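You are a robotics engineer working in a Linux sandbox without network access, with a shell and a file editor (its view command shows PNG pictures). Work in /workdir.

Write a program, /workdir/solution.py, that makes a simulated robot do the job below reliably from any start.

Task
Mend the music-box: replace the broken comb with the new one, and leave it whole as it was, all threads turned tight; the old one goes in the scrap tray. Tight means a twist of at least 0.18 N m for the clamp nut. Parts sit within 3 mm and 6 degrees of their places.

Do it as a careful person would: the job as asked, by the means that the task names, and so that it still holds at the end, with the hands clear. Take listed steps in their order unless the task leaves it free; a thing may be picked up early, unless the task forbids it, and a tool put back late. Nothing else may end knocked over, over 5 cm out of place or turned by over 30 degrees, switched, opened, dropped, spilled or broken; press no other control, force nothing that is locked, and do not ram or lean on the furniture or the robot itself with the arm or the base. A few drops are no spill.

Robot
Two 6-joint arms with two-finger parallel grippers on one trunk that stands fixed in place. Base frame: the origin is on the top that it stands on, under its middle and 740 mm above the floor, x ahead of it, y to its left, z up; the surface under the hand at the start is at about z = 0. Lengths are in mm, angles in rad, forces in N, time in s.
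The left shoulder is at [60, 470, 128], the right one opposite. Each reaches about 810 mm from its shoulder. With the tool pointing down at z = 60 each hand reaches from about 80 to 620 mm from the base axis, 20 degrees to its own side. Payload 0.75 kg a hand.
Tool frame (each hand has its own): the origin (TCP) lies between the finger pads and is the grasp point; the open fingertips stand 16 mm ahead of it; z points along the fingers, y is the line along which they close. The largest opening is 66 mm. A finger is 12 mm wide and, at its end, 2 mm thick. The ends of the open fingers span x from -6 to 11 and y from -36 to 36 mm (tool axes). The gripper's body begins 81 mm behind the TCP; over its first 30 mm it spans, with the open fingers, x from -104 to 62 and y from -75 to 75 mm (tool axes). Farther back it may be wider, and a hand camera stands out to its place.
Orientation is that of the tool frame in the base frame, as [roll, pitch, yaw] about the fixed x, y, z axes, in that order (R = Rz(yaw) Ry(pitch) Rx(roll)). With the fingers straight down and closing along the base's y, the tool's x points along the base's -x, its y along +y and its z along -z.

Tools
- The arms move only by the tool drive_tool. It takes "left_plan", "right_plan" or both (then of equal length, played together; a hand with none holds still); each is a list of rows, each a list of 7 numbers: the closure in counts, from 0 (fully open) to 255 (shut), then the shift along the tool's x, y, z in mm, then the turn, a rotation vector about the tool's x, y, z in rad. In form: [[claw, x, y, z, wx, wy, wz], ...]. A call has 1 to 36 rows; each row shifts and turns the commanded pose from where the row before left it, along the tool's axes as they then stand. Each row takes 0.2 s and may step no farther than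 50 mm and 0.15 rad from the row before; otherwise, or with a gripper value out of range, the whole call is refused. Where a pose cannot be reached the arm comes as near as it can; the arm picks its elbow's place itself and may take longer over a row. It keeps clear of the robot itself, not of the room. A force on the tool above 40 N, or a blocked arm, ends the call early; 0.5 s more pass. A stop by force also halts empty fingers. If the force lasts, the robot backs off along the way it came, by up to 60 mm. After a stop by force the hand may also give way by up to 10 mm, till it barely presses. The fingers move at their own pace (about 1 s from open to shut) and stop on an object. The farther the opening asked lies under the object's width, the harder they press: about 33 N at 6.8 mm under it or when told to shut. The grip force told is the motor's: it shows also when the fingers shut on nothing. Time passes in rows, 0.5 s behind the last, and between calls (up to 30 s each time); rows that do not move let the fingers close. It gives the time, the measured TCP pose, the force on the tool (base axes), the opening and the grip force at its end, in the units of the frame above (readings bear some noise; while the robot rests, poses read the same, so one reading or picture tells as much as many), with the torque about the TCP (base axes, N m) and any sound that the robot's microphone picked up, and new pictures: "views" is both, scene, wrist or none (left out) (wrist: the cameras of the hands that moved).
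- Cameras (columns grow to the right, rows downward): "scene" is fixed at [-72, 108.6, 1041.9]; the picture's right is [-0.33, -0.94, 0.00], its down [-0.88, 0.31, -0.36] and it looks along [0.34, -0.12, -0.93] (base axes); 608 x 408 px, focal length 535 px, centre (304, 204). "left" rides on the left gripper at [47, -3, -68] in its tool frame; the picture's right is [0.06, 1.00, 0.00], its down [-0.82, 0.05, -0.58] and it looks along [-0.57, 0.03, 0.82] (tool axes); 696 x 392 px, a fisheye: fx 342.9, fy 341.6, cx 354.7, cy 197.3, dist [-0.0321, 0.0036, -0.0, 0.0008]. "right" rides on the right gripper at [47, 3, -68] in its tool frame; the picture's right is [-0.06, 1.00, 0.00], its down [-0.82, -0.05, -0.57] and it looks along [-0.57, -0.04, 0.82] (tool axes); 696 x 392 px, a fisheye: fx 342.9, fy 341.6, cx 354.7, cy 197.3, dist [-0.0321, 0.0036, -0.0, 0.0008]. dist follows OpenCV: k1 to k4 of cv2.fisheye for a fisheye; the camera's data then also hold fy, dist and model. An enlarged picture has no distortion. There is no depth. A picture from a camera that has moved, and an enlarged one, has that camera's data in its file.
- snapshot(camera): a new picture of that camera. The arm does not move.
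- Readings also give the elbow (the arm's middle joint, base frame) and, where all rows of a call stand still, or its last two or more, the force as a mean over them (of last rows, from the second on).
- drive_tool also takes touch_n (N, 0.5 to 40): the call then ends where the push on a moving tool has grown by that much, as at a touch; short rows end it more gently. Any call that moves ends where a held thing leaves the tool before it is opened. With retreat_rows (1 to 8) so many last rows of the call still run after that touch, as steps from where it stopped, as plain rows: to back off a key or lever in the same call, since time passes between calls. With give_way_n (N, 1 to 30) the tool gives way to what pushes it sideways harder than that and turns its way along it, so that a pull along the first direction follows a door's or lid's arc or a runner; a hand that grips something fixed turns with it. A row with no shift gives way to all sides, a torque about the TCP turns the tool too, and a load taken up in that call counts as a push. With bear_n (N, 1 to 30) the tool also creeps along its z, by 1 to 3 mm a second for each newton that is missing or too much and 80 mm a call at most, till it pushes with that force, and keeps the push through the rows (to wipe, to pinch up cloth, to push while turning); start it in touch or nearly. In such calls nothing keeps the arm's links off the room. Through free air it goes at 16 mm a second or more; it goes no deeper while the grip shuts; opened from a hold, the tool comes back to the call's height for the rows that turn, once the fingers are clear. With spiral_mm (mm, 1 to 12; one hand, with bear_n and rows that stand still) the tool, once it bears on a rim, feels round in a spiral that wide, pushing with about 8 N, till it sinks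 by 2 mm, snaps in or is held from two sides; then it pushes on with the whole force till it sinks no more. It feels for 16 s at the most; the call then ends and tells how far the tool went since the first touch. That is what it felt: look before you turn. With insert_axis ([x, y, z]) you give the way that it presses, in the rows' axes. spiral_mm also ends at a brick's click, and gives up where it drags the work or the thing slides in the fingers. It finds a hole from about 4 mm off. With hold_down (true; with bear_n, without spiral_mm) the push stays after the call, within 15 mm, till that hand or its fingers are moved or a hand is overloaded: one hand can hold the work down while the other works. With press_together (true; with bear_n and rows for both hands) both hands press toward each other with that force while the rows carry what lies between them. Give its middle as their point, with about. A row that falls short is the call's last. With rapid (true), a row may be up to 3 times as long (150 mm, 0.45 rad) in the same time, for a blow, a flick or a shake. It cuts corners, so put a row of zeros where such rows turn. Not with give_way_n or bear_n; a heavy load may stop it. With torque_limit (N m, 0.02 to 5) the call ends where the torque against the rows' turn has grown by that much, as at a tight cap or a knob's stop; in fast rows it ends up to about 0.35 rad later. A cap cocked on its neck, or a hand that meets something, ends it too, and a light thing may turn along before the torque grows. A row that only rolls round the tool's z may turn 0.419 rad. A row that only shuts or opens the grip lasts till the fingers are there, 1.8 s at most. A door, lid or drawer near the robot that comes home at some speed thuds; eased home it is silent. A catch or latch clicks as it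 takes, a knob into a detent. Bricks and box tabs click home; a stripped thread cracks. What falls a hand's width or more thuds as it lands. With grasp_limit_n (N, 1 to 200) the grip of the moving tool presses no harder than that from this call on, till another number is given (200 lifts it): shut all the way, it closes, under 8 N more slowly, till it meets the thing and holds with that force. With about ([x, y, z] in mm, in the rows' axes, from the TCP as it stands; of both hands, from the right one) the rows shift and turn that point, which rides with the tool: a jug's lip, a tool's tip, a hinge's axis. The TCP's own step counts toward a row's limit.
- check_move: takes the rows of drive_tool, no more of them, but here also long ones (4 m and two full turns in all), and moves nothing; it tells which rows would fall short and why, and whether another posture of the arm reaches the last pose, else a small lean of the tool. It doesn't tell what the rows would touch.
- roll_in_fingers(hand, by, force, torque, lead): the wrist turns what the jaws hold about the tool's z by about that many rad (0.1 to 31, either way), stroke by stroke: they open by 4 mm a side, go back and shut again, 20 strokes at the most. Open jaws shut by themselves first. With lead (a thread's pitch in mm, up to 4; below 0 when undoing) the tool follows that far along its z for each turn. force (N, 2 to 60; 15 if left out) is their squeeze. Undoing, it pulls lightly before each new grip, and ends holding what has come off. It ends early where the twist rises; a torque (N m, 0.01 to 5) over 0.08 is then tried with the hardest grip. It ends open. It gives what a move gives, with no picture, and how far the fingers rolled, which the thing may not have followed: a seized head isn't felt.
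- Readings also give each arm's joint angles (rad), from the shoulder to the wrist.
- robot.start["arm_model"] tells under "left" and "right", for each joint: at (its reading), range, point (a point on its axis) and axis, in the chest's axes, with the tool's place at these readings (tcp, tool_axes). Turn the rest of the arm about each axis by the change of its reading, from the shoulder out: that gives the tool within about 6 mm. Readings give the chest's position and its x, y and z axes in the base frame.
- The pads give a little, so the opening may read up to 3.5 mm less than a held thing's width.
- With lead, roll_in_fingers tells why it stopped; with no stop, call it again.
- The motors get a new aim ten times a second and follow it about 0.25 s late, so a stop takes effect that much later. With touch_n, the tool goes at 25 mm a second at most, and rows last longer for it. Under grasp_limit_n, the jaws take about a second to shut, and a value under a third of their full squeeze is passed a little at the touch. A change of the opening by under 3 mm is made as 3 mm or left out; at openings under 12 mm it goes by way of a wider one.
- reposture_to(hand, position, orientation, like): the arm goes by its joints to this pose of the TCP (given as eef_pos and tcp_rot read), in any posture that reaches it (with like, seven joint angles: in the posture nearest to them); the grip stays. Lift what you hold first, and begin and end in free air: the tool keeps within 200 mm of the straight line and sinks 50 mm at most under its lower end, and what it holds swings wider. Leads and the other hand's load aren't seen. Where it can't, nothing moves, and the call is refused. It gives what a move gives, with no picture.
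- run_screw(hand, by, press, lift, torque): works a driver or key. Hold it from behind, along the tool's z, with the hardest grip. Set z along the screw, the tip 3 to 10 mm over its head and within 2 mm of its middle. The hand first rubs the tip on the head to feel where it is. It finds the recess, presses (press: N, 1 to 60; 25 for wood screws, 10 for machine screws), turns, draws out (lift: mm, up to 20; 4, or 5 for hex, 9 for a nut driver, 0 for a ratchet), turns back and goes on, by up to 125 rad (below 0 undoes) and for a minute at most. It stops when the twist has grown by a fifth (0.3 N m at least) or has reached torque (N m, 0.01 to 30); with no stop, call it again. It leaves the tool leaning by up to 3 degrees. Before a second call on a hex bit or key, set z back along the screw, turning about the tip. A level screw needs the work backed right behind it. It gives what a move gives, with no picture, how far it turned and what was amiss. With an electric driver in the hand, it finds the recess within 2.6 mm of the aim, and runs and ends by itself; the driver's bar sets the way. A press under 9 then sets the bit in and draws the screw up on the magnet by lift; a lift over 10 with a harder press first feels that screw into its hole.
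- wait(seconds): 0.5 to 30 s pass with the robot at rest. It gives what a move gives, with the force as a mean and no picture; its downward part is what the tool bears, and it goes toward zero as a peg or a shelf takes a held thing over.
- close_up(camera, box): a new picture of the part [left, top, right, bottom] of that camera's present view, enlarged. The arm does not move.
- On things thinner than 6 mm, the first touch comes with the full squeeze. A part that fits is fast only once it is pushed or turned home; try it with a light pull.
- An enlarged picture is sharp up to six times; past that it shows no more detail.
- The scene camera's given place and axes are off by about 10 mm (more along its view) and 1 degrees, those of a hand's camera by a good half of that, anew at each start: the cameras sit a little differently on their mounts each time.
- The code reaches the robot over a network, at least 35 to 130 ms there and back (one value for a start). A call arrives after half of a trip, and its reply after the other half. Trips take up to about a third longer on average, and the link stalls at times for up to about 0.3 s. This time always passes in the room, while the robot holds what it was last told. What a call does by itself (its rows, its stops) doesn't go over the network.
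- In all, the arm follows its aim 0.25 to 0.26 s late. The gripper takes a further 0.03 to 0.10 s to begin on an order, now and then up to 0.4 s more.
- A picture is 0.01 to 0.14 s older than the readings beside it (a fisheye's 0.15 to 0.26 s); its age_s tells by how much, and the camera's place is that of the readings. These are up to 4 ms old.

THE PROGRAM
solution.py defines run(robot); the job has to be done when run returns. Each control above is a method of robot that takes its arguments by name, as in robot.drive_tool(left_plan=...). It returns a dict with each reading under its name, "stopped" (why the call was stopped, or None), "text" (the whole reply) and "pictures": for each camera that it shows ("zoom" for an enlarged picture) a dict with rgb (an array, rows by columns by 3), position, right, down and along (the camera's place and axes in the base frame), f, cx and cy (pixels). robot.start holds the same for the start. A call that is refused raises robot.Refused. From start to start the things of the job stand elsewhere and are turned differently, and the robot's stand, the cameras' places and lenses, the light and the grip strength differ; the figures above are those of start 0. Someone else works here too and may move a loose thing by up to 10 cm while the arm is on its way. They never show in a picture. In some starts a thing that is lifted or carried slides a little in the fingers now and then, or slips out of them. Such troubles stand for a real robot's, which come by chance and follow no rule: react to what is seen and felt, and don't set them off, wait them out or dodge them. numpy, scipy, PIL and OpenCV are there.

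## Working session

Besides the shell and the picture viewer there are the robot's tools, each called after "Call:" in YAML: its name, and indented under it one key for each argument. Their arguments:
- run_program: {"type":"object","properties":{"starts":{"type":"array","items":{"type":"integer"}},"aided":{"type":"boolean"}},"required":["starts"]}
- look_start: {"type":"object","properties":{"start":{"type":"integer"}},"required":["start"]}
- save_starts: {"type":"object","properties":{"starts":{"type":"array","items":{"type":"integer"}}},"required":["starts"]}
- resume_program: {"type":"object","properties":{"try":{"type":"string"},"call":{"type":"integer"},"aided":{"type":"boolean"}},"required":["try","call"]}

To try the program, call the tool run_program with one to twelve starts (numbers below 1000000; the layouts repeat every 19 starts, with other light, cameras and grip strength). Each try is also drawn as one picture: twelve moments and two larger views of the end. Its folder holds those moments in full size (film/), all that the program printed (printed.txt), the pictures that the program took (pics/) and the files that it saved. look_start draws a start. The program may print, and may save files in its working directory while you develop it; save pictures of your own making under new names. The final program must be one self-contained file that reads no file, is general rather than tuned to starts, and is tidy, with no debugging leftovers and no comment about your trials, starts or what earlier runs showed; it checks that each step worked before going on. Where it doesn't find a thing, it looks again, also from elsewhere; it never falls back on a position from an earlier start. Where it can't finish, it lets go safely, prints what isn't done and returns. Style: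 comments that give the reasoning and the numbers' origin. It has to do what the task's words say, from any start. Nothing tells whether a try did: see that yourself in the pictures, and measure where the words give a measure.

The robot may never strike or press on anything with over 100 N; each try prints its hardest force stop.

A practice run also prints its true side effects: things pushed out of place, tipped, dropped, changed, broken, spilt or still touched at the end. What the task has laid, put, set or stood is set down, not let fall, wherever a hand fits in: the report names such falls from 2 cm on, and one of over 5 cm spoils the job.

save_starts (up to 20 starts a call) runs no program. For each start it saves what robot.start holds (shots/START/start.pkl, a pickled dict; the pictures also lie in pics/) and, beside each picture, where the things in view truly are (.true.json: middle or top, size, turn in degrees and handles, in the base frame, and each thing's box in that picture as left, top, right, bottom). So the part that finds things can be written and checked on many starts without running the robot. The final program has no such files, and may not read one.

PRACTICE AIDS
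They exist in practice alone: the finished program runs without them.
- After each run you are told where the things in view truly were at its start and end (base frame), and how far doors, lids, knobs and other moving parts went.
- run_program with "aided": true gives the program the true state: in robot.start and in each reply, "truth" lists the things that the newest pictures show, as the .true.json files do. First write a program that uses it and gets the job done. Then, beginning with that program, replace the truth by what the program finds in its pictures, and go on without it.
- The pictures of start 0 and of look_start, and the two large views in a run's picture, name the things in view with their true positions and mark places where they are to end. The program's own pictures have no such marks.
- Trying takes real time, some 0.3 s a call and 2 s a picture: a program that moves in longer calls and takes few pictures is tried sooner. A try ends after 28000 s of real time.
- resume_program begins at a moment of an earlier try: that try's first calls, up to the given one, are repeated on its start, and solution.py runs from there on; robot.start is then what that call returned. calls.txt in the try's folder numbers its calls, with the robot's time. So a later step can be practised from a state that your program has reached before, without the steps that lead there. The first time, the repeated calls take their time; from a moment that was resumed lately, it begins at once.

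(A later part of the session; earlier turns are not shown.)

```bash
cd /workdir && wc -l src/*.py && cat src/10_geometry.py src/30_models.py
```

```text
   81 src/10_geometry.py
  330 src/20_vision.py
  304 src/30_models.py
  254 src/40_hand.py
  173 src/50_sight.py
  454 src/60_handling.py
  272 src/70_job.py
 1868 total
import copy
import functools
import itertools
import math

import cv2
import numpy as np
from scipy.spatial.transform import Rotation


# ---------------------------------------------------------------- geometry
# Poses are 4 x 4 matrices, lengths mm, angles rad.

def pose(rot=None, pos=(0, 0, 0)):
    m = np.eye(4)
    if rot is not None:
        m[:3, :3] = rot
    m[:3, 3] = pos
    return m


def shift(x=0.0, y=0.0, z=0.0):
    return pose(pos=(x, y, z))


def turn(vector):
    return cv2.Rodrigues(np.asarray(vector, float))[0]


def turn_vector(rot):
    return Rotation.from_matrix(rot[:3, :3]).as_rotvec()


def twist(v):
    """The pose that shifts by v[:3] and turns by the rotation vector v[3:]."""
    return pose(turn(v[3:]), v[:3])


def as_twist(m):
    return np.r_[m[:3, 3], turn_vector(m)]


def flat(x, y, heading, z=0.0):
    return twist([x, y, z, 0, 0, heading])


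def inverse(m):
    return pose(m[:3, :3].T, -m[:3, :3].T @ m[:3, 3])


def apply(m, points):
    return np.asarray(points, float) @ m[:3, :3].T + m[:3, 3]


def heading_of(m):
    return math.atan2(m[1, 0], m[0, 0])


def tilt_of(m):
    return math.acos(np.clip(m[2, 2], -1, 1))


def wrap(angle):
    return (angle + math.pi) % (2 * math.pi) - math.pi


def unit(v):
    v = np.asarray(v, float)
    return v / (np.linalg.norm(v, axis=-1, keepdims=True) + 1e-12)


def levelling(m):
    """The smallest turn that sets a pose's z upright."""
    axis = np.cross(m[:3, 2], [0, 0, 1])
    return turn(unit(axis) * tilt_of(m))


def downward(pos, heading):
    """A tool pose with the fingers straight down and the tool's x (the camera's side) at that heading."""
    c, s = math.cos(heading), math.sin(heading)
    return pose([[c, s, 0], [s, -c, 0], [0, 0, -1]], pos)


# ---------------------------------------------------------------- shapes
# Sizes were measured in enlarged pictures. Each thing's frame has its origin under its middle and x along its length.
# On the box, y points from the studs to the cylinder. A block is (x0, x1, y0, y1, z0, z1).

WOOD = (-149.3, 149.3, -79.3, 79.3, 0.4, 21.2)
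PLATE = (-134.3, 134.3, -67.0, 67.0, 22.0, 26.2)
BED = (-61.8, 61.8, -48.9, -22.3, 26.2, 42.0)
WORKS = [(-116, 73, 17, 64, 27, 70), (-126, 120, 31, 53, 27, 62), (88, 126, 32, 52, 62, 82)]
STUDS = [(-45.0, -39.0, -39.0, -33.0, 42.0, 68.0), (39.0, 45.0, -39.0, -33.0, 42.0, 68.0)]
SCREW_X, SCREW_Y, SCREW_TOP = 125.8, 58.1, 29.0
STUD_X, STUD_Y, STUD_TOP, STUD_RADIUS, STUD_TIP = 42.0, -36.0, 68.0, 3.0, 2.0
HOLE_RADIUS, COMB_HOLE_Y = 3.55, -21.0
TRAY, TRAY_FLOOR, TRAY_WALL = (-90.0, 90.0, -65.0, 65.0, 0.0, 25.0), 4.0, 6.0
BAR = (-60.0, 60.0, -11.0, 11.0, 0.0, 7.8)
NUT_RADIUS, NUT_HEIGHT, NUT_HOLE = 13.05, 14.0, 3.16
HUB_RADIUS, HUB_HEIGHT = 7.0, 4.0
COMB_BACK = (-59.9, 59.9, -33.75, -8.0, 0.0, 10.0)
COMB_TEETH = (-58.15, 58.15, -12.0, 34.75, 7.0, 9.45)

# Where the parts belong on the box.
COMB_SEAT = shift(0, -15, 42)
BAR_SEAT = shift(0, STUD_Y, 52)
NUT_SEATS = {end: shift(end * STUD_X, STUD_Y, 60) for end in (-1, 1)}
# The nuts wait on the bare plate beside the bed, out of the fingers' way.
NUT_RESTS = {end: shift(end * 96, STUD_Y, PLATE[5]) for end in (-1, 1)}

# A finger's outline as its camera sees it, from the front of its root round the tip to the back of its root.
# Tool frame, y counted from the finger's inner face.
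FINGER = np.array([[15.3, 18.1, -20], [8.4, 1.45, 16], [8.4, -0.1, 16], [-1.5, -0.1, 16], [-14.2, 3.4, -18]])
TIP = 16.0
# The gripper's body meets the table when the hand slants by 48 degrees one way or 60 the other. A quarter turn
# from this slant stays 8 degrees short of both.
SLANT = math.radians(39)


def finger_corners(gap, sign):
    return (FINGER + [0, gap / 2, 0]) * [1, sign, 1]


def finger_edges(gap):
    edges = Edges()
    for sign in (-1, 1):
        a, b, c, d, e = finger_corners(gap, sign)
        edges += line(a, b, [1, sign, 0], LIGHTER, 3) + line(b, c, [1, 0, 1], LIGHTER)
        edges += line(c, d, [0, -sign, 0], LIGHTER, 1.7) + line(d, e, [0, -sign, 0], LIGHTER, 2)
    return edges


def shrunk(block, by):
    return np.array(block) + np.tile([by, -by], 3)


class Thing:
    """A rigid thing. It stands on the table, or its holder (the box, the tray, a hand) carries it.

    edges(eye) gives its edges as seen from a point in its own frame. Its blocks hide edges behind them; its bulk is
    what a hand has to keep clear of.
    """

    blocks = ()
    # How far it may have been turned since a hand last saw it, and the steps in which that is searched (degrees).
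    swing, stride = 40, 5

    def __init__(self, name):
        self.name, self.bulk = name, self.blocks
        self.holder, self.local, self.seen_by, self.lost_by = None, None, None, None

    @property
    def known(self):
        return self.local is not None and not self.lost_by and (not isinstance(self.holder, Thing) or self.holder.known)

    @property
    def place(self):
        return self.local if self.holder is None else self.holder.place @ self.local

    @place.setter
    def place(self, place):
        self.local = place if self.holder is None else inverse(self.holder.place) @ place

    def headings(self):
        """The headings at which it has to be looked for."""
        swing = self.swing if self.seen_by or not self.swing else 180
        return heading_of(self.place) + np.radians(range(-swing, swing + 1, self.stride))

    def give(self, holder, local=None):
        """Passes it to another holder, where it is or at that holder's given spot."""
        place = self.place if local is None else None
        self.holder, self.local = holder, local
        if local is None:
            self.place = place


class Box(Thing):
    blocks = [BED, *WORKS]

    def __init__(self):
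        super().__init__('music-box')
        self.bulk = [*self.blocks, WOOD, PLATE, *STUDS]

    def edges(self, eye):
        edges = outline(WOOD, eye, LIGHTER, 6, rounding=3.7) + outline(PLATE, eye, LESS_YELLOW, 6) + outline(BED, eye, WARMER, weight=0.6)
        for end in (-1, 1):
            edges += ring(end * SCREW_X, -SCREW_Y, SCREW_TOP, 1.6, LIGHTER, 8) + ring(end * SCREW_X, SCREW_Y, SCREW_TOP, 1.6, LIGHTER, 8)
            edges += upright(end * STUD_X, STUD_Y, BED[5] + 1, STUD_TOP - 1.5, STUD_RADIUS, eye, ANY)
            edges += ring(end * STUD_X, STUD_Y, STUD_TOP, STUD_TIP, ANY, 8)
        return edges


class Tray(Thing):
    def __init__(self):
        super().__init__('scrap tray')
        x0, x1, y0, y1, _, top = TRAY
        self.bulk = [(x0, x1, y0, y1, 0, TRAY_FLOOR), *[(x, x + TRAY_WALL, y0, y1, 0, top) for x in (x0, x1 - TRAY_WALL)],
                     *[(x0, x1, y, y + TRAY_WALL, 0, top) for y in (y0, y1 - TRAY_WALL)]]

    def edges(self, eye):
        return outline(TRAY, eye, LESS_RED, 6, rounding=1.0)


class Part(Thing):
    """A thing that gets picked up.

    grips are poses of the TCP in its frame, width is what the jaws read on it, and play is how far it may settle in
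    them: along and about its own axes, at the fingertips. slide is how much farther it may go if it slips.
    """

    swing = 180
    slide = (3, 3, 3, 0.05, 0.1, 0.05)
    postures = (0,)

    def __init__(self, name, seat, grips, width, play):
        super().__init__(name)
        self.seat, self.grips, self.width, self.play = seat, grips, width, np.array(play)
        self.as_gripped, self.posture = None, 0

    def lie(self, posture):
        self.posture = posture

    def holds(self):
        """All the grips by which it can be got out of a tight spot."""
        return self.grips

    def width_at(self, grip):
        return self.width

    def tool_at(self, grip):
        return self.place @ grip

    @property
    def held(self):
        return self.holder is not None and not isinstance(self.holder, Thing)

    @property
    def raised(self):
        """How far over its seat it is, while the box holds it."""
        return self.local[2, 3] - self.seat[2, 3]

    @property
    def on_studs(self):
        return (isinstance(self.holder, Box) and self.posture == 0
                and np.linalg.norm((self.local - self.seat)[:2, 3]) < 3 and self.local[2, 3] < STUD_TOP + 3)

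    @property
    def seated(self):
        return self.on_studs and self.raised < 2 and tilt_of(self.local) < 0.06

    def holes(self, y, z):
        """With the studs in them they make no clear edges."""
        return Edges() if self.on_studs else sum((ring(end * STUD_X, y, z, HOLE_RADIUS, ANY if self.held else LIGHTER, 14) for end in (-1, 1)), Edges())


def end_grip(end, x, y, z, lean=0.0):
    """The fingers across a long part near one end, with the camera outward, so that it looks along the part."""
    return downward([end * x, y, z], 0 if end > 0 else math.pi) @ twist([0, 0, 0, 0, lean, 0])


class Comb(Part):
    """At 68 mm a comb is too wide for the jaws. But its back stands out 2 mm beyond the teeth at each end, and there it
    can be pinched, with one finger's slanting flank right up against the teeth's plate."""

    blocks = [COMB_BACK, COMB_TEETH]

    def __init__(self, name, kind):
        grips = [end_grip(end, 62.7, COMB_HOLE_Y, TIP + 1.0, 0.04) for end in (-1, 1)]
        super().__init__(name, COMB_SEAT, grips, 24.5, [1.5, 1.5, 0.7, 0.06, 0.06, 0.05])
        self.kind = kind

    def edges(self, eye):
        """The rim of its top. Its sides mirror what lies around them, so they make no edges."""
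        (_, length, rear, step, _, top), (_, span, _, front, _, teeth) = self.blocks
        kind = self.kind | (REDDER if isinstance(self.holder, Tray) else 0)
        edges = line([1 - length, rear, top], [length - 1, rear, top], [0, -1, 0], kind, 3)
        edges += line([1 - span, front, teeth], [span - 1, front, teeth], [0, 1, 0], kind, 5)
        for end in (-1, 1):
            edges += line([end * length, rear + 1, top], [end * length, step - 1, top], [end, 0, 0], kind, 2)
            edges += line([end * span, step + 1, teeth], [end * span, front - 1, teeth], [end, 0, 0], kind, 4)
        return edges + self.holes(COMB_HOLE_Y, top)


class Bar(Part):
    blocks = [BAR]

    def __init__(self):
        grips = [end_grip(end, 26, 0, TIP + 2.0) for end in (-1, 1)]
        super().__init__('clamp bar', BAR_SEAT, grips, 21.4, [1.0, 1.5, 1.0, 0.04, 0.02, 0.03])

    def holds(self):
        return self.grips if self.on_studs else [end_grip(end, x, 0, TIP + 2.0) for x in (26, 0, 48) for end in (-1, 1)]

    def edges(self, eye):
        return outline(BAR, eye, LESS_YELLOW | REDDER | DARKER, 3, top=True) + self.holes(0, BAR[5])


class Nut(Part):
    """A knurled disc on a hub. It is taken with the camera behind the box, from where the box shows best.

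    After a fall it may stand on its rim or lie on its face. These postures are one and two quarter turns about its
    frame's x. The frame itself stays level, under the disc's middle.
    """

    # Its tilt cannot be told from its rim.
    slide = (3, 3, 3, 0, 0, 0)
    postures, stride = (0, 1, 2), 12
    # For each posture: the height of the disc's middle, and of the fingertips round it.
    middles, tips = (9.0, 12.6, 5.0), (4.5, 8.0, 2.5)
    across = 23.9

    def __init__(self, end):
        super().__init__('left nut' if end < 0 else 'right nut', NUT_SEATS[end], [], 0, [2.0, 1.5, 2.5, 0.015, 0.015, 0.01])
        self.rest = NUT_RESTS[end]
        self.lie(0)

    def lie(self, posture):
        self.posture, self.swing, self.width = posture, 180 * (posture == 1), self.across
        self.shape = twist([0, 0, self.middles[posture], -posture * math.pi / 2, 0, 0]) @ shift(z=-self.middles[0])
        self.blocks = self.bulk = [(-11, 11, -9, 5, 0, 2 * self.middles[1]) if posture == 1 else (-11, 11, -11, 11, 0, NUT_HEIGHT)]
        self.grips = [self.grip_at(-math.pi / 2)]

    def grip_at(self, heading):
        return downward([0, 0, TIP + self.tips[self.posture]], heading)

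    def holds(self):
        if self.posture == 1:
            return [self.grip_at(end * math.pi / 2) for end in (-1, 1)] + [shift(y=-2) @ self.grip_at(heading) for heading in (0, math.pi)]
        # One that leans is taken by the two sides that are level.
        grips = [self.grip_at(heading) for heading in np.radians(range(-90, 270, 15))]
        return [grip for grip in grips if abs((self.place @ grip)[2, 1]) < 0.12]

    def width_at(self, grip):
        """Across its faces the pads meet the hub, or the disc alone."""
        return 11.0 if self.posture == 1 and abs(grip[1, 1]) > 0.7 else self.across

    def tool_at(self, grip):
        """The fingers do not follow its lean."""
        middle = apply(self.place, [0, 0, self.middles[self.posture]])
        return shift(*middle) @ pose(levelling(self.place)) @ shift(*-middle) @ self.place @ grip

    def turning_grip(self):
        """A slanting grip that keeps the fingertips 2 mm off the table, before and after a quarter turn."""
        x, z = (4.0, 12.5) if self.posture == 1 else (0.0, 13.5)
        return downward([0, 0, self.middles[self.posture]], -math.pi / 2) @ twist([0, 0, 0, 0, SLANT, 0]) @ shift(-x, 0, -z)

    def edges(self, eye):
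        """Its knurled rim is a rougher edge than its hole, and its wall mirrors what it stands on."""
        eye = apply(inverse(self.shape), eye)
        edges = Edges()
        for z, up, radius in ((NUT_HEIGHT, 1, NUT_RADIUS), (HUB_HEIGHT, -1, NUT_RADIUS), (0, -1, HUB_RADIUS)):
            rim = ring(0, 0, z, radius, WARMER if self.on_studs else ANY, int(7.7 * radius), 0.3)
            if (eye[2] - z) * up > 0:
                edges += rim
            elif self.posture == 1:
                edges += rim[((eye - rim.points) * rim.out).sum(1) > 0]
        if self.posture == 1:
            edges += upright(0, 0, HUB_HEIGHT, NUT_HEIGHT, NUT_RADIUS, eye, ANY, 1.0, 0.3)
        if abs(eye[2] - NUT_HEIGHT / 2) > 0.4 * np.linalg.norm(eye[:2]):
            edges += ring(0, 0, NUT_HEIGHT * (eye[2] > 0), NUT_HOLE, LIGHTER | COOLER, 18)
        # The disc hides the hub from above, and the hub hides part of the disc from below.
        z, radius = (HUB_HEIGHT, NUT_RADIUS) if eye[2] > HUB_HEIGHT else (0, HUB_RADIUS)
        way = (z - edges.points[:, 2:]) / (eye[2] - edges.points[:, 2:])
        crossing = edges.points + way * (eye - edges.points)
        return edges[(way[:, 0] < 1e-6) | (np.linalg.norm(crossing[:, :2], axis=1) > radius)].moved(self.shape)


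def model_of(thing, things):
    """A thing's edges with those of the parts on it, less what it and its neighbours hide."""
    root = thing.holder if isinstance(thing.holder, Thing) else thing
    family = [(other, np.eye(4) if other is thing else other.local if other.holder is thing else inverse(thing.place) @ other.place)
              for other in things if other is thing or root in (other, other.holder) and not other.lost_by]

    def model(eye):
        edges = thing.edges(eye)
        for part, place in family:
            if part.holder is thing:
                # Parts have play on their studs, so they count for less.
                edges += part.edges(apply(inverse(place), eye)).moved(place, 0.4)
        hidden = np.zeros(len(edges), bool)
        for part, place in family:
            if not (part is thing and isinstance(thing, Nut)):
                back = inverse(place)
                hidden |= behind(apply(back, edges.points), apply(back, eye), [shrunk(block, 0.8) for block in part.blocks])
        return edges[~hidden]
    return model
```

```bash
cd /workdir && cat src/20_vision.py
```

```text
# ---------------------------------------------------------------- pictures and edge fitting

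# What changes from the inside of an edge to its outside. Kinds can be combined with |.
LIGHTER, LESS_YELLOW, WARMER, LESS_RED, DARKER, YELLOWER, COOLER, REDDER = (1 << k for k in range(8))
ANY = 255


class Edges:
    """Points on a thing's edges, in its own frame, each with a direction out of the thing across that edge."""

    def __init__(self, points=(), along=(), out=(), kind=(), weight=()):
        self.points, self.along, self.out = (np.reshape(a, (-1, 3)).astype(float) for a in (points, along, out))
        self.kind = np.array(kind, int)
        self.weight = np.array(weight, float)

    def columns(self):
        return self.points, self.along, self.out, self.kind, self.weight

    def __len__(self):
        return len(self.kind)

    def __add__(self, other):
        return Edges(*(np.concatenate(pair) for pair in zip(self.columns(), other.columns())))

    def __getitem__(self, chosen):
        return Edges(*(column[chosen] for column in self.columns()))

    def moved(self, m, trust=1.0):
        return Edges(apply(m, self.points), self.along @ m[:3, :3].T, self.out @ m[:3, :3].T, self.kind, trust * self.weight)


def line(a, b, out, kind, pitch=4.0, weight=1.0):
    a, b = np.array(a, float), np.array(b, float)
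    n = max(1, int(round(np.linalg.norm(b - a) / pitch)))
    part = (np.arange(n)[:, None] + 0.5) / n
    return Edges(a + (b - a) * part, [unit(b - a)] * n, [out] * n, [kind] * n, [weight] * n)


def ring(x, y, z, radius, kind, n=24, weight=1.0):
    angle = np.arange(n) * 2 * math.pi / n
    out = np.column_stack([np.cos(angle), np.sin(angle), np.zeros(n)])
    return Edges([x, y, z] + radius * out, np.cross([0, 0, 1], out), out, [kind] * n, [weight] * n)


def upright(x, y, z0, z1, radius, eye, kind, pitch=2.0, weight=1.0):
    """The two sides of an upright rod."""
    side = unit([y - eye[1], eye[0] - x, 0])
    return sum((line([x, y, z0] + radius * out, [x, y, z1] + radius * out, out, kind, pitch, weight) for out in (side, -side)), Edges())


def outline(block, eye, kind, pitch=4.0, weight=1.0, rounding=0.0, top=False):
    """The outline of a block (x0, x1, y0, y1, z0, z1) seen from above, or with top the rim of its top face.

    A side that faces the eye ends in its lower edge, any other in its upper one.
    """
    edges = Edges()
    margin = rounding + 1.0
    for axis in (0, 1):
        other = 1 - axis
        for sign, place in ((-1, block[2 * axis]), (1, block[2 * axis + 1])):
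            lower = (eye[axis] - place) * sign > 0 and not top
            a, out = np.zeros(3), np.zeros(3)
            out[axis] = sign
            a[axis] = place - sign * rounding
            a[2] = block[4] + rounding if lower else block[5] - rounding
            sight = a - eye
            sight[other] = 0
            across = unit(out - unit(sight) * (out @ unit(sight)))
            a += rounding * across
            b = a.copy()
            a[other], b[other] = block[2 * other] + margin, block[2 * other + 1] - margin
            edges += line(a, b, across, kind, pitch, weight)
    return edges


def behind(points, eye, blocks):
    """Which points a block hides from the eye (slab test along each line of sight)."""
    hidden = np.zeros(len(points), bool)
    sight = eye - points
    sight = np.where(np.abs(sight) < 1e-9, 1e-9, sight)
    for block in blocks:
        a, b = (np.array(block[0::2]) - points) / sight, (np.array(block[1::2]) - points) / sight
        enter, leave = np.minimum(a, b).max(1), np.maximum(a, b).min(1)
        hidden |= (enter < leave) & (leave > 0.01) & (enter < 1)
    return hidden


def clarity(step, kind):
    """From 0 to 1: how clearly these steps in a picture's layers are those of edges of these kinds."""
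    best = np.zeros(step.shape[:-1], np.float32)
    for k in range(8):
        wanted = kind & (1 << k) > 0
        if np.any(wanted):
            best = np.maximum(best, step[..., k % 4] * np.float32(wanted if k < 4 else -1 * wanted))
    return np.minimum(best, 1)


class View:
    """One picture, with the camera's pose as far as it is known."""

    def __init__(self, picture, camera=None):
        self.picture = picture
        if camera is None:
            axes = np.column_stack([picture['right'], picture['down'], picture['along']])
            camera = pose(Rotation.from_matrix(axes).as_matrix(), picture['position'])
        self.camera = camera
        self.smooth(0.7)
        self.clear = np.zeros(self.rgb.shape[:2], np.uint8)
        self.clear[3:-3, 3:-3] = 1
        if picture.get('model') == 'fisheye':
            # The lens leaves the picture's corners black.
            rows, columns = np.indices(self.clear.shape)
            self.clear[np.hypot(columns - picture['cx'], rows - picture['cy']) > 335] = 0

    def smooth(self, blur):
        self.rgb = cv2.GaussianBlur(self.picture['rgb'].astype(np.float32), (0, 0), blur)
        r, g, b = cv2.split(self.rgb)
        total = r + g + b + 30
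        # One layer for each kind of edge, scaled so that a step of 1 is a clear one.
        self.layers = cv2.merge([np.log(total) / 0.2, (b - g) / total / 0.08, (r - b) / total / 0.08, (g - r) / total / 0.08])
        return self

    def pixels(self, points):
        """Where points in the camera's frame fall in the picture."""
        c = self.picture
        if c.get('model') == 'fisheye':
            radius = np.hypot(points[..., 0], points[..., 1]) + 1e-9
            angle = np.minimum(np.arctan2(radius, points[..., 2]), 1.5)
            scale = angle * np.polyval([*c['dist'][::-1], 1], angle ** 2) / radius
        else:
            scale = 1 / np.maximum(points[..., 2], 1e-3)
        return np.stack([c['cx'] + c['f'] * scale * points[..., 0],
                         c['cy'] + c.get('fy', c['f']) * scale * points[..., 1]], -1)

    def sights(self, pixels):
        """The lines of sight through pixels, in the camera's frame."""
        c = self.picture
        xy = (np.asarray(pixels, float) - [c['cx'], c['cy']]) / [c['f'], c.get('fy', c['f'])]
        if c.get('model') != 'fisheye':
            return unit(np.concatenate([xy, np.ones_like(xy[..., :1])], -1))
        bent = np.linalg.norm(xy, axis=-1, keepdims=True)
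        angle = bent
        for _ in range(8):
            angle = bent / np.polyval([*c['dist'][::-1], 1], angle ** 2)
        return np.concatenate([unit(xy) * np.sin(angle), np.cos(angle)], -1)

    def seen(self, place, points):
        return self.pixels(apply(inverse(self.camera) @ place, points))

    def eye(self, place):
        return (inverse(place) @ self.camera)[:3, 3]

    @staticmethod
    def sample(image, pixels, nearest=False):
        grid = pixels.reshape(len(pixels), -1, 2).astype(np.float32)
        values = cv2.remap(image, grid, None, cv2.INTER_NEAREST if nearest else cv2.INTER_LINEAR)
        return values.reshape(pixels.shape[:-1] + image.shape[2:])

    def shows(self, pixels):
        return self.sample(self.clear, pixels, nearest=True) > 0

    def cover(self, polygon, margin):
        """Marks a part of the picture as hidden."""
        corners = [np.round(np.clip(polygon, -3000, 3000)).astype(np.int32)]
        cv2.fillPoly(self.clear, corners, 0)
        cv2.polylines(self.clear, corners, True, 0, 2 * margin + 1)

    def copy(self):
        view = copy.copy(self)
        view.clear = self.clear.copy()
        return view

    def without(self, place, blocks):
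        """The same view with a thing's blocks marked as hidden."""
        view = self.copy()
        for block in blocks:
            # The fisheye bends straight edges, so a long block is covered piece by piece.
            cuts = np.linspace(block[0], block[1], 5)
            for piece in zip(cuts, cuts[1:]):
                corners = self.seen(place, list(itertools.product(piece, block[2:4], block[4:])))
                view.cover(cv2.convexHull(corners.astype(np.float32))[:, 0], 4)
        return view

    def visible(self, place, model):
        edges = model(self.eye(place))
        return edges[self.shows(self.seen(place, edges.points))] if len(edges) else edges

    def trace(self, place, edges):
        """The edge points' pixels and the outward normals there."""
        at = self.seen(place, edges.points)
        along = unit(self.seen(place, edges.points + 0.1 * edges.along) - at)
        normal = np.stack([-along[:, 1], along[:, 0]], -1)
        outward = self.seen(place, edges.points + 0.1 * edges.out) - at
        return at, normal * np.sign((normal * outward).sum(-1, keepdims=True))

    def contrast(self, at, normal, kind, span):
        step = self.sample(self.layers, at + span * normal) - self.sample(self.layers, at - span * normal)
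        return clarity(step, np.reshape(kind, (-1,) + (1,) * (at.ndim - 2)))

    def find_edges(self, at, normal, kind, reach):
        """How far along its normal each point's edge lies (px), and whether one was found."""
        offsets = np.arange(-reach - 1, reach + 1.01, 0.5)
        grid = at[:, None] + offsets[None, :, None] * normal[:, None]
        normals = normal[:, None]
        slope = np.linalg.norm(self.sample(self.rgb, grid + 0.75 * normals) - self.sample(self.rgb, grid - 0.75 * normals), axis=-1)
        peak = np.zeros_like(slope, bool)
        peak[:, 2:-2] = (slope[:, 2:-2] >= slope[:, 1:-3]) & (slope[:, 2:-2] > slope[:, 3:-1])
        # A slope of 7 grey levels stands out of the grain; among clear edges the nearer one is preferred.
        worth = self.contrast(grid, normals, kind, 2.0) * peak * (slope > 7) * self.shows(grid)
        best = (worth * slope ** 0.5 * np.exp(-0.5 * (offsets / reach) ** 2)).argmax(1).clip(2, len(offsets) - 3)
        rows = np.arange(len(at))
        before, here, after = (slope[rows, best + k] for k in (-1, 0, 1))
        fine = np.clip(0.25 * (before - after) / np.minimum(before - 2 * here + after, -1e-6), -0.3, 0.3)
        return offsets[best] + fine, worth[rows, best] > 0.35


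class Fit:
    """A thing's pose as fitted to pictures; share is the part of its visible edge points that were found."""

    def __init__(self, place, share=0.0, count=0, spread=(math.inf,) * 6):
        self.place, self.share, self.count, self.spread = place, share, count, np.array(spread)

    @property
    def score(self):
        """The share, marked down where little of the thing is in view."""
        return self.share * self.count / (self.count + 12)


def fit(sightings, guess, doubt, reaches=(6, 4, 3, 2, 1.5), start=None, pivot=(0, 0, 0)):
    """Fits a thing's edges to pictures by reweighted least squares, looking ever less far (px) for them.

    sightings are pairs of a view and a model; model(eye) gives the edges seen from that point. doubt is how far
    the guess may be off: shifts along the thing's own axes, and turns about them at the pivot.
    """
    doubt = np.array(doubt, float)
    nudges = np.diag([0.01] * 3 + [1e-4] * 3)
    place = guess if start is None else start
    there = shift(*pivot)
    back = inverse(there)
    for reach in reaches:
        rows = []
        for view, model in sightings:
            edges = view.visible(place, model)
            if len(edges):
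                at, normal = view.trace(place, edges)
                slopes = [((view.seen(place @ there @ twist(n) @ back, edges.points) - at) * normal).sum(1) / n.sum() for n in nudges]
                rows.append(np.column_stack([*view.find_edges(at, normal, edges.kind, reach), edges.weight, *slopes]))
        if sum(map(len, rows)) < 8:
            return Fit(place)
        rows = np.concatenate(rows)
        offset, found, worth, slopes = rows[:, 0], rows[:, 1], rows[:, 2], rows[:, 3:]
        away = as_twist(inverse(guess @ there) @ place @ there)
        miss = offset
        for _ in range(5):
            # An edge point is good to about 0.7 px; one that lies far off the others belongs to something else.
            weight = worth * found / (1 + (miss / (0.35 * reach)) ** 2) ** 2 / 0.7 ** 2
            normal_matrix = slopes.T @ (weight[:, None] * slopes) + np.diag(doubt ** -2)
            step = np.linalg.solve(normal_matrix, slopes.T @ (weight * offset) - away / doubt ** 2)
            miss = offset - slopes @ step
        place = place @ there @ twist(step) @ back
    good = found * (np.abs(miss) < reach / 1.5)
    return Fit(place, worth @ good / worth.sum(), int(good.sum()), np.sqrt(np.diag(np.linalg.inv(normal_matrix))))


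def search(view, model, guess, shifts, span, most=3):
    """The likeliest places of a thing, best first, among these shifts of the guess along its own axes."""
    edges = model(view.eye(guess))
    normal = view.trace(guess, edges)[1]
    at = view.seen(guess, edges.points[:, None] + shifts[None])
    weight = view.shows(at) * edges.weight[:, None]
    score = (view.contrast(at, normal[:, None], edges.kind, span) * weight).sum(0) / (weight.sum(0) + 20)
    best = []
    for _ in range(most):
        k = score.argmax()
        best.append((score[k], guess @ shift(*shifts[k])))
        score[np.linalg.norm(shifts - shifts[k], axis=1) < 4] = -1
    return best


def lattice(reach, step):
    """All shifts within these reaches along x, y and z, at these steps."""
    axes = [np.arange(-(r // s), r // s + 1) * s for r, s in zip(reach, step)]
    return np.stack(np.meshgrid(*axes), -1).reshape(-1, 3)


def scan(view, model, centre, reach, headings, step, most=4):
    """The likeliest level places of a thing within reach of a point, at these headings, best first.

    The picture is redrawn as seen from above, once for each height at which the thing has edges. Moving the thing
    is then the same as sliding these maps.
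    """
    eye = view.camera[:3, 3]
    turns = [flat(*centre[:2], heading, centre[2]) for heading in headings]
    outlines = [model(apply(inverse(place), eye)).moved(pose(place[:3, :3])) for place in turns]
    outlines = [edges[::len(edges) // 200 + 1] for edges in outlines]
    inner = np.ceil(np.broadcast_to(reach, 2) / step).astype(int)
    rim = int(max(np.abs(edges.points[:, :2]).max() for edges in outlines) / step) + 1
    xs, ys = np.meshgrid(*(centre[k] + step * np.arange(-inner[k] - rim, inner[k] + rim + 1) for k in (0, 1)), indexing='ij')

    @functools.cache
    def redrawn(height):
        pixels = view.seen(np.eye(4), np.stack([xs, ys, np.full_like(xs, centre[2] + height)], -1))
        return view.sample(view.layers, pixels), cv2.erode(view.shows(pixels).astype(np.float32), np.ones((3, 3)))

    @functools.cache
    def edge_map(height, way, kind):
        layers, shown = redrawn(height)
        return clarity(np.roll(layers, (-way[0], -way[1]), (0, 1)) - np.roll(layers, way, (0, 1)), kind) * shown

    found = []
    for place, edges in zip(turns, outlines):
        total, weights = np.zeros((2, *(2 * inner + 1)), np.float32)
        cells = np.round(edges.points[:, :2] / step).astype(int) + rim
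        ways = np.round(1.6 * unit(edges.out[:, :2])).astype(int)
        for (i, j), z, way, kind, weight in zip(cells, np.round(edges.points[:, 2] / 4) * 4, ways, edges.kind, edges.weight):
            window = np.s_[i:i + total.shape[0], j:j + total.shape[1]]
            total += weight * edge_map(z, tuple(way), kind)[window]
            weights += weight * redrawn(z)[1][window]
        # A thing that is mostly out of sight counts for less.
        score = total / (0.8 * weights + 0.2 * edges.weight.sum())
        peaks = np.argwhere(score == cv2.dilate(score, np.ones((7, 7))))
        for cell in peaks[np.argsort(-score[tuple(peaks.T)])[:most]]:
            found.append((score[tuple(cell)], shift(*(cell - inner) * step) @ place))
    best = []
    for score, place in sorted(found, key=lambda f: -f[0]):
        if len(best) < most and all(np.linalg.norm(as_twist(inverse(other) @ place) / np.repeat([4 * step, 0.2], 3)) > 1 for _, other in best):
            best.append((score, place))
    return best
```

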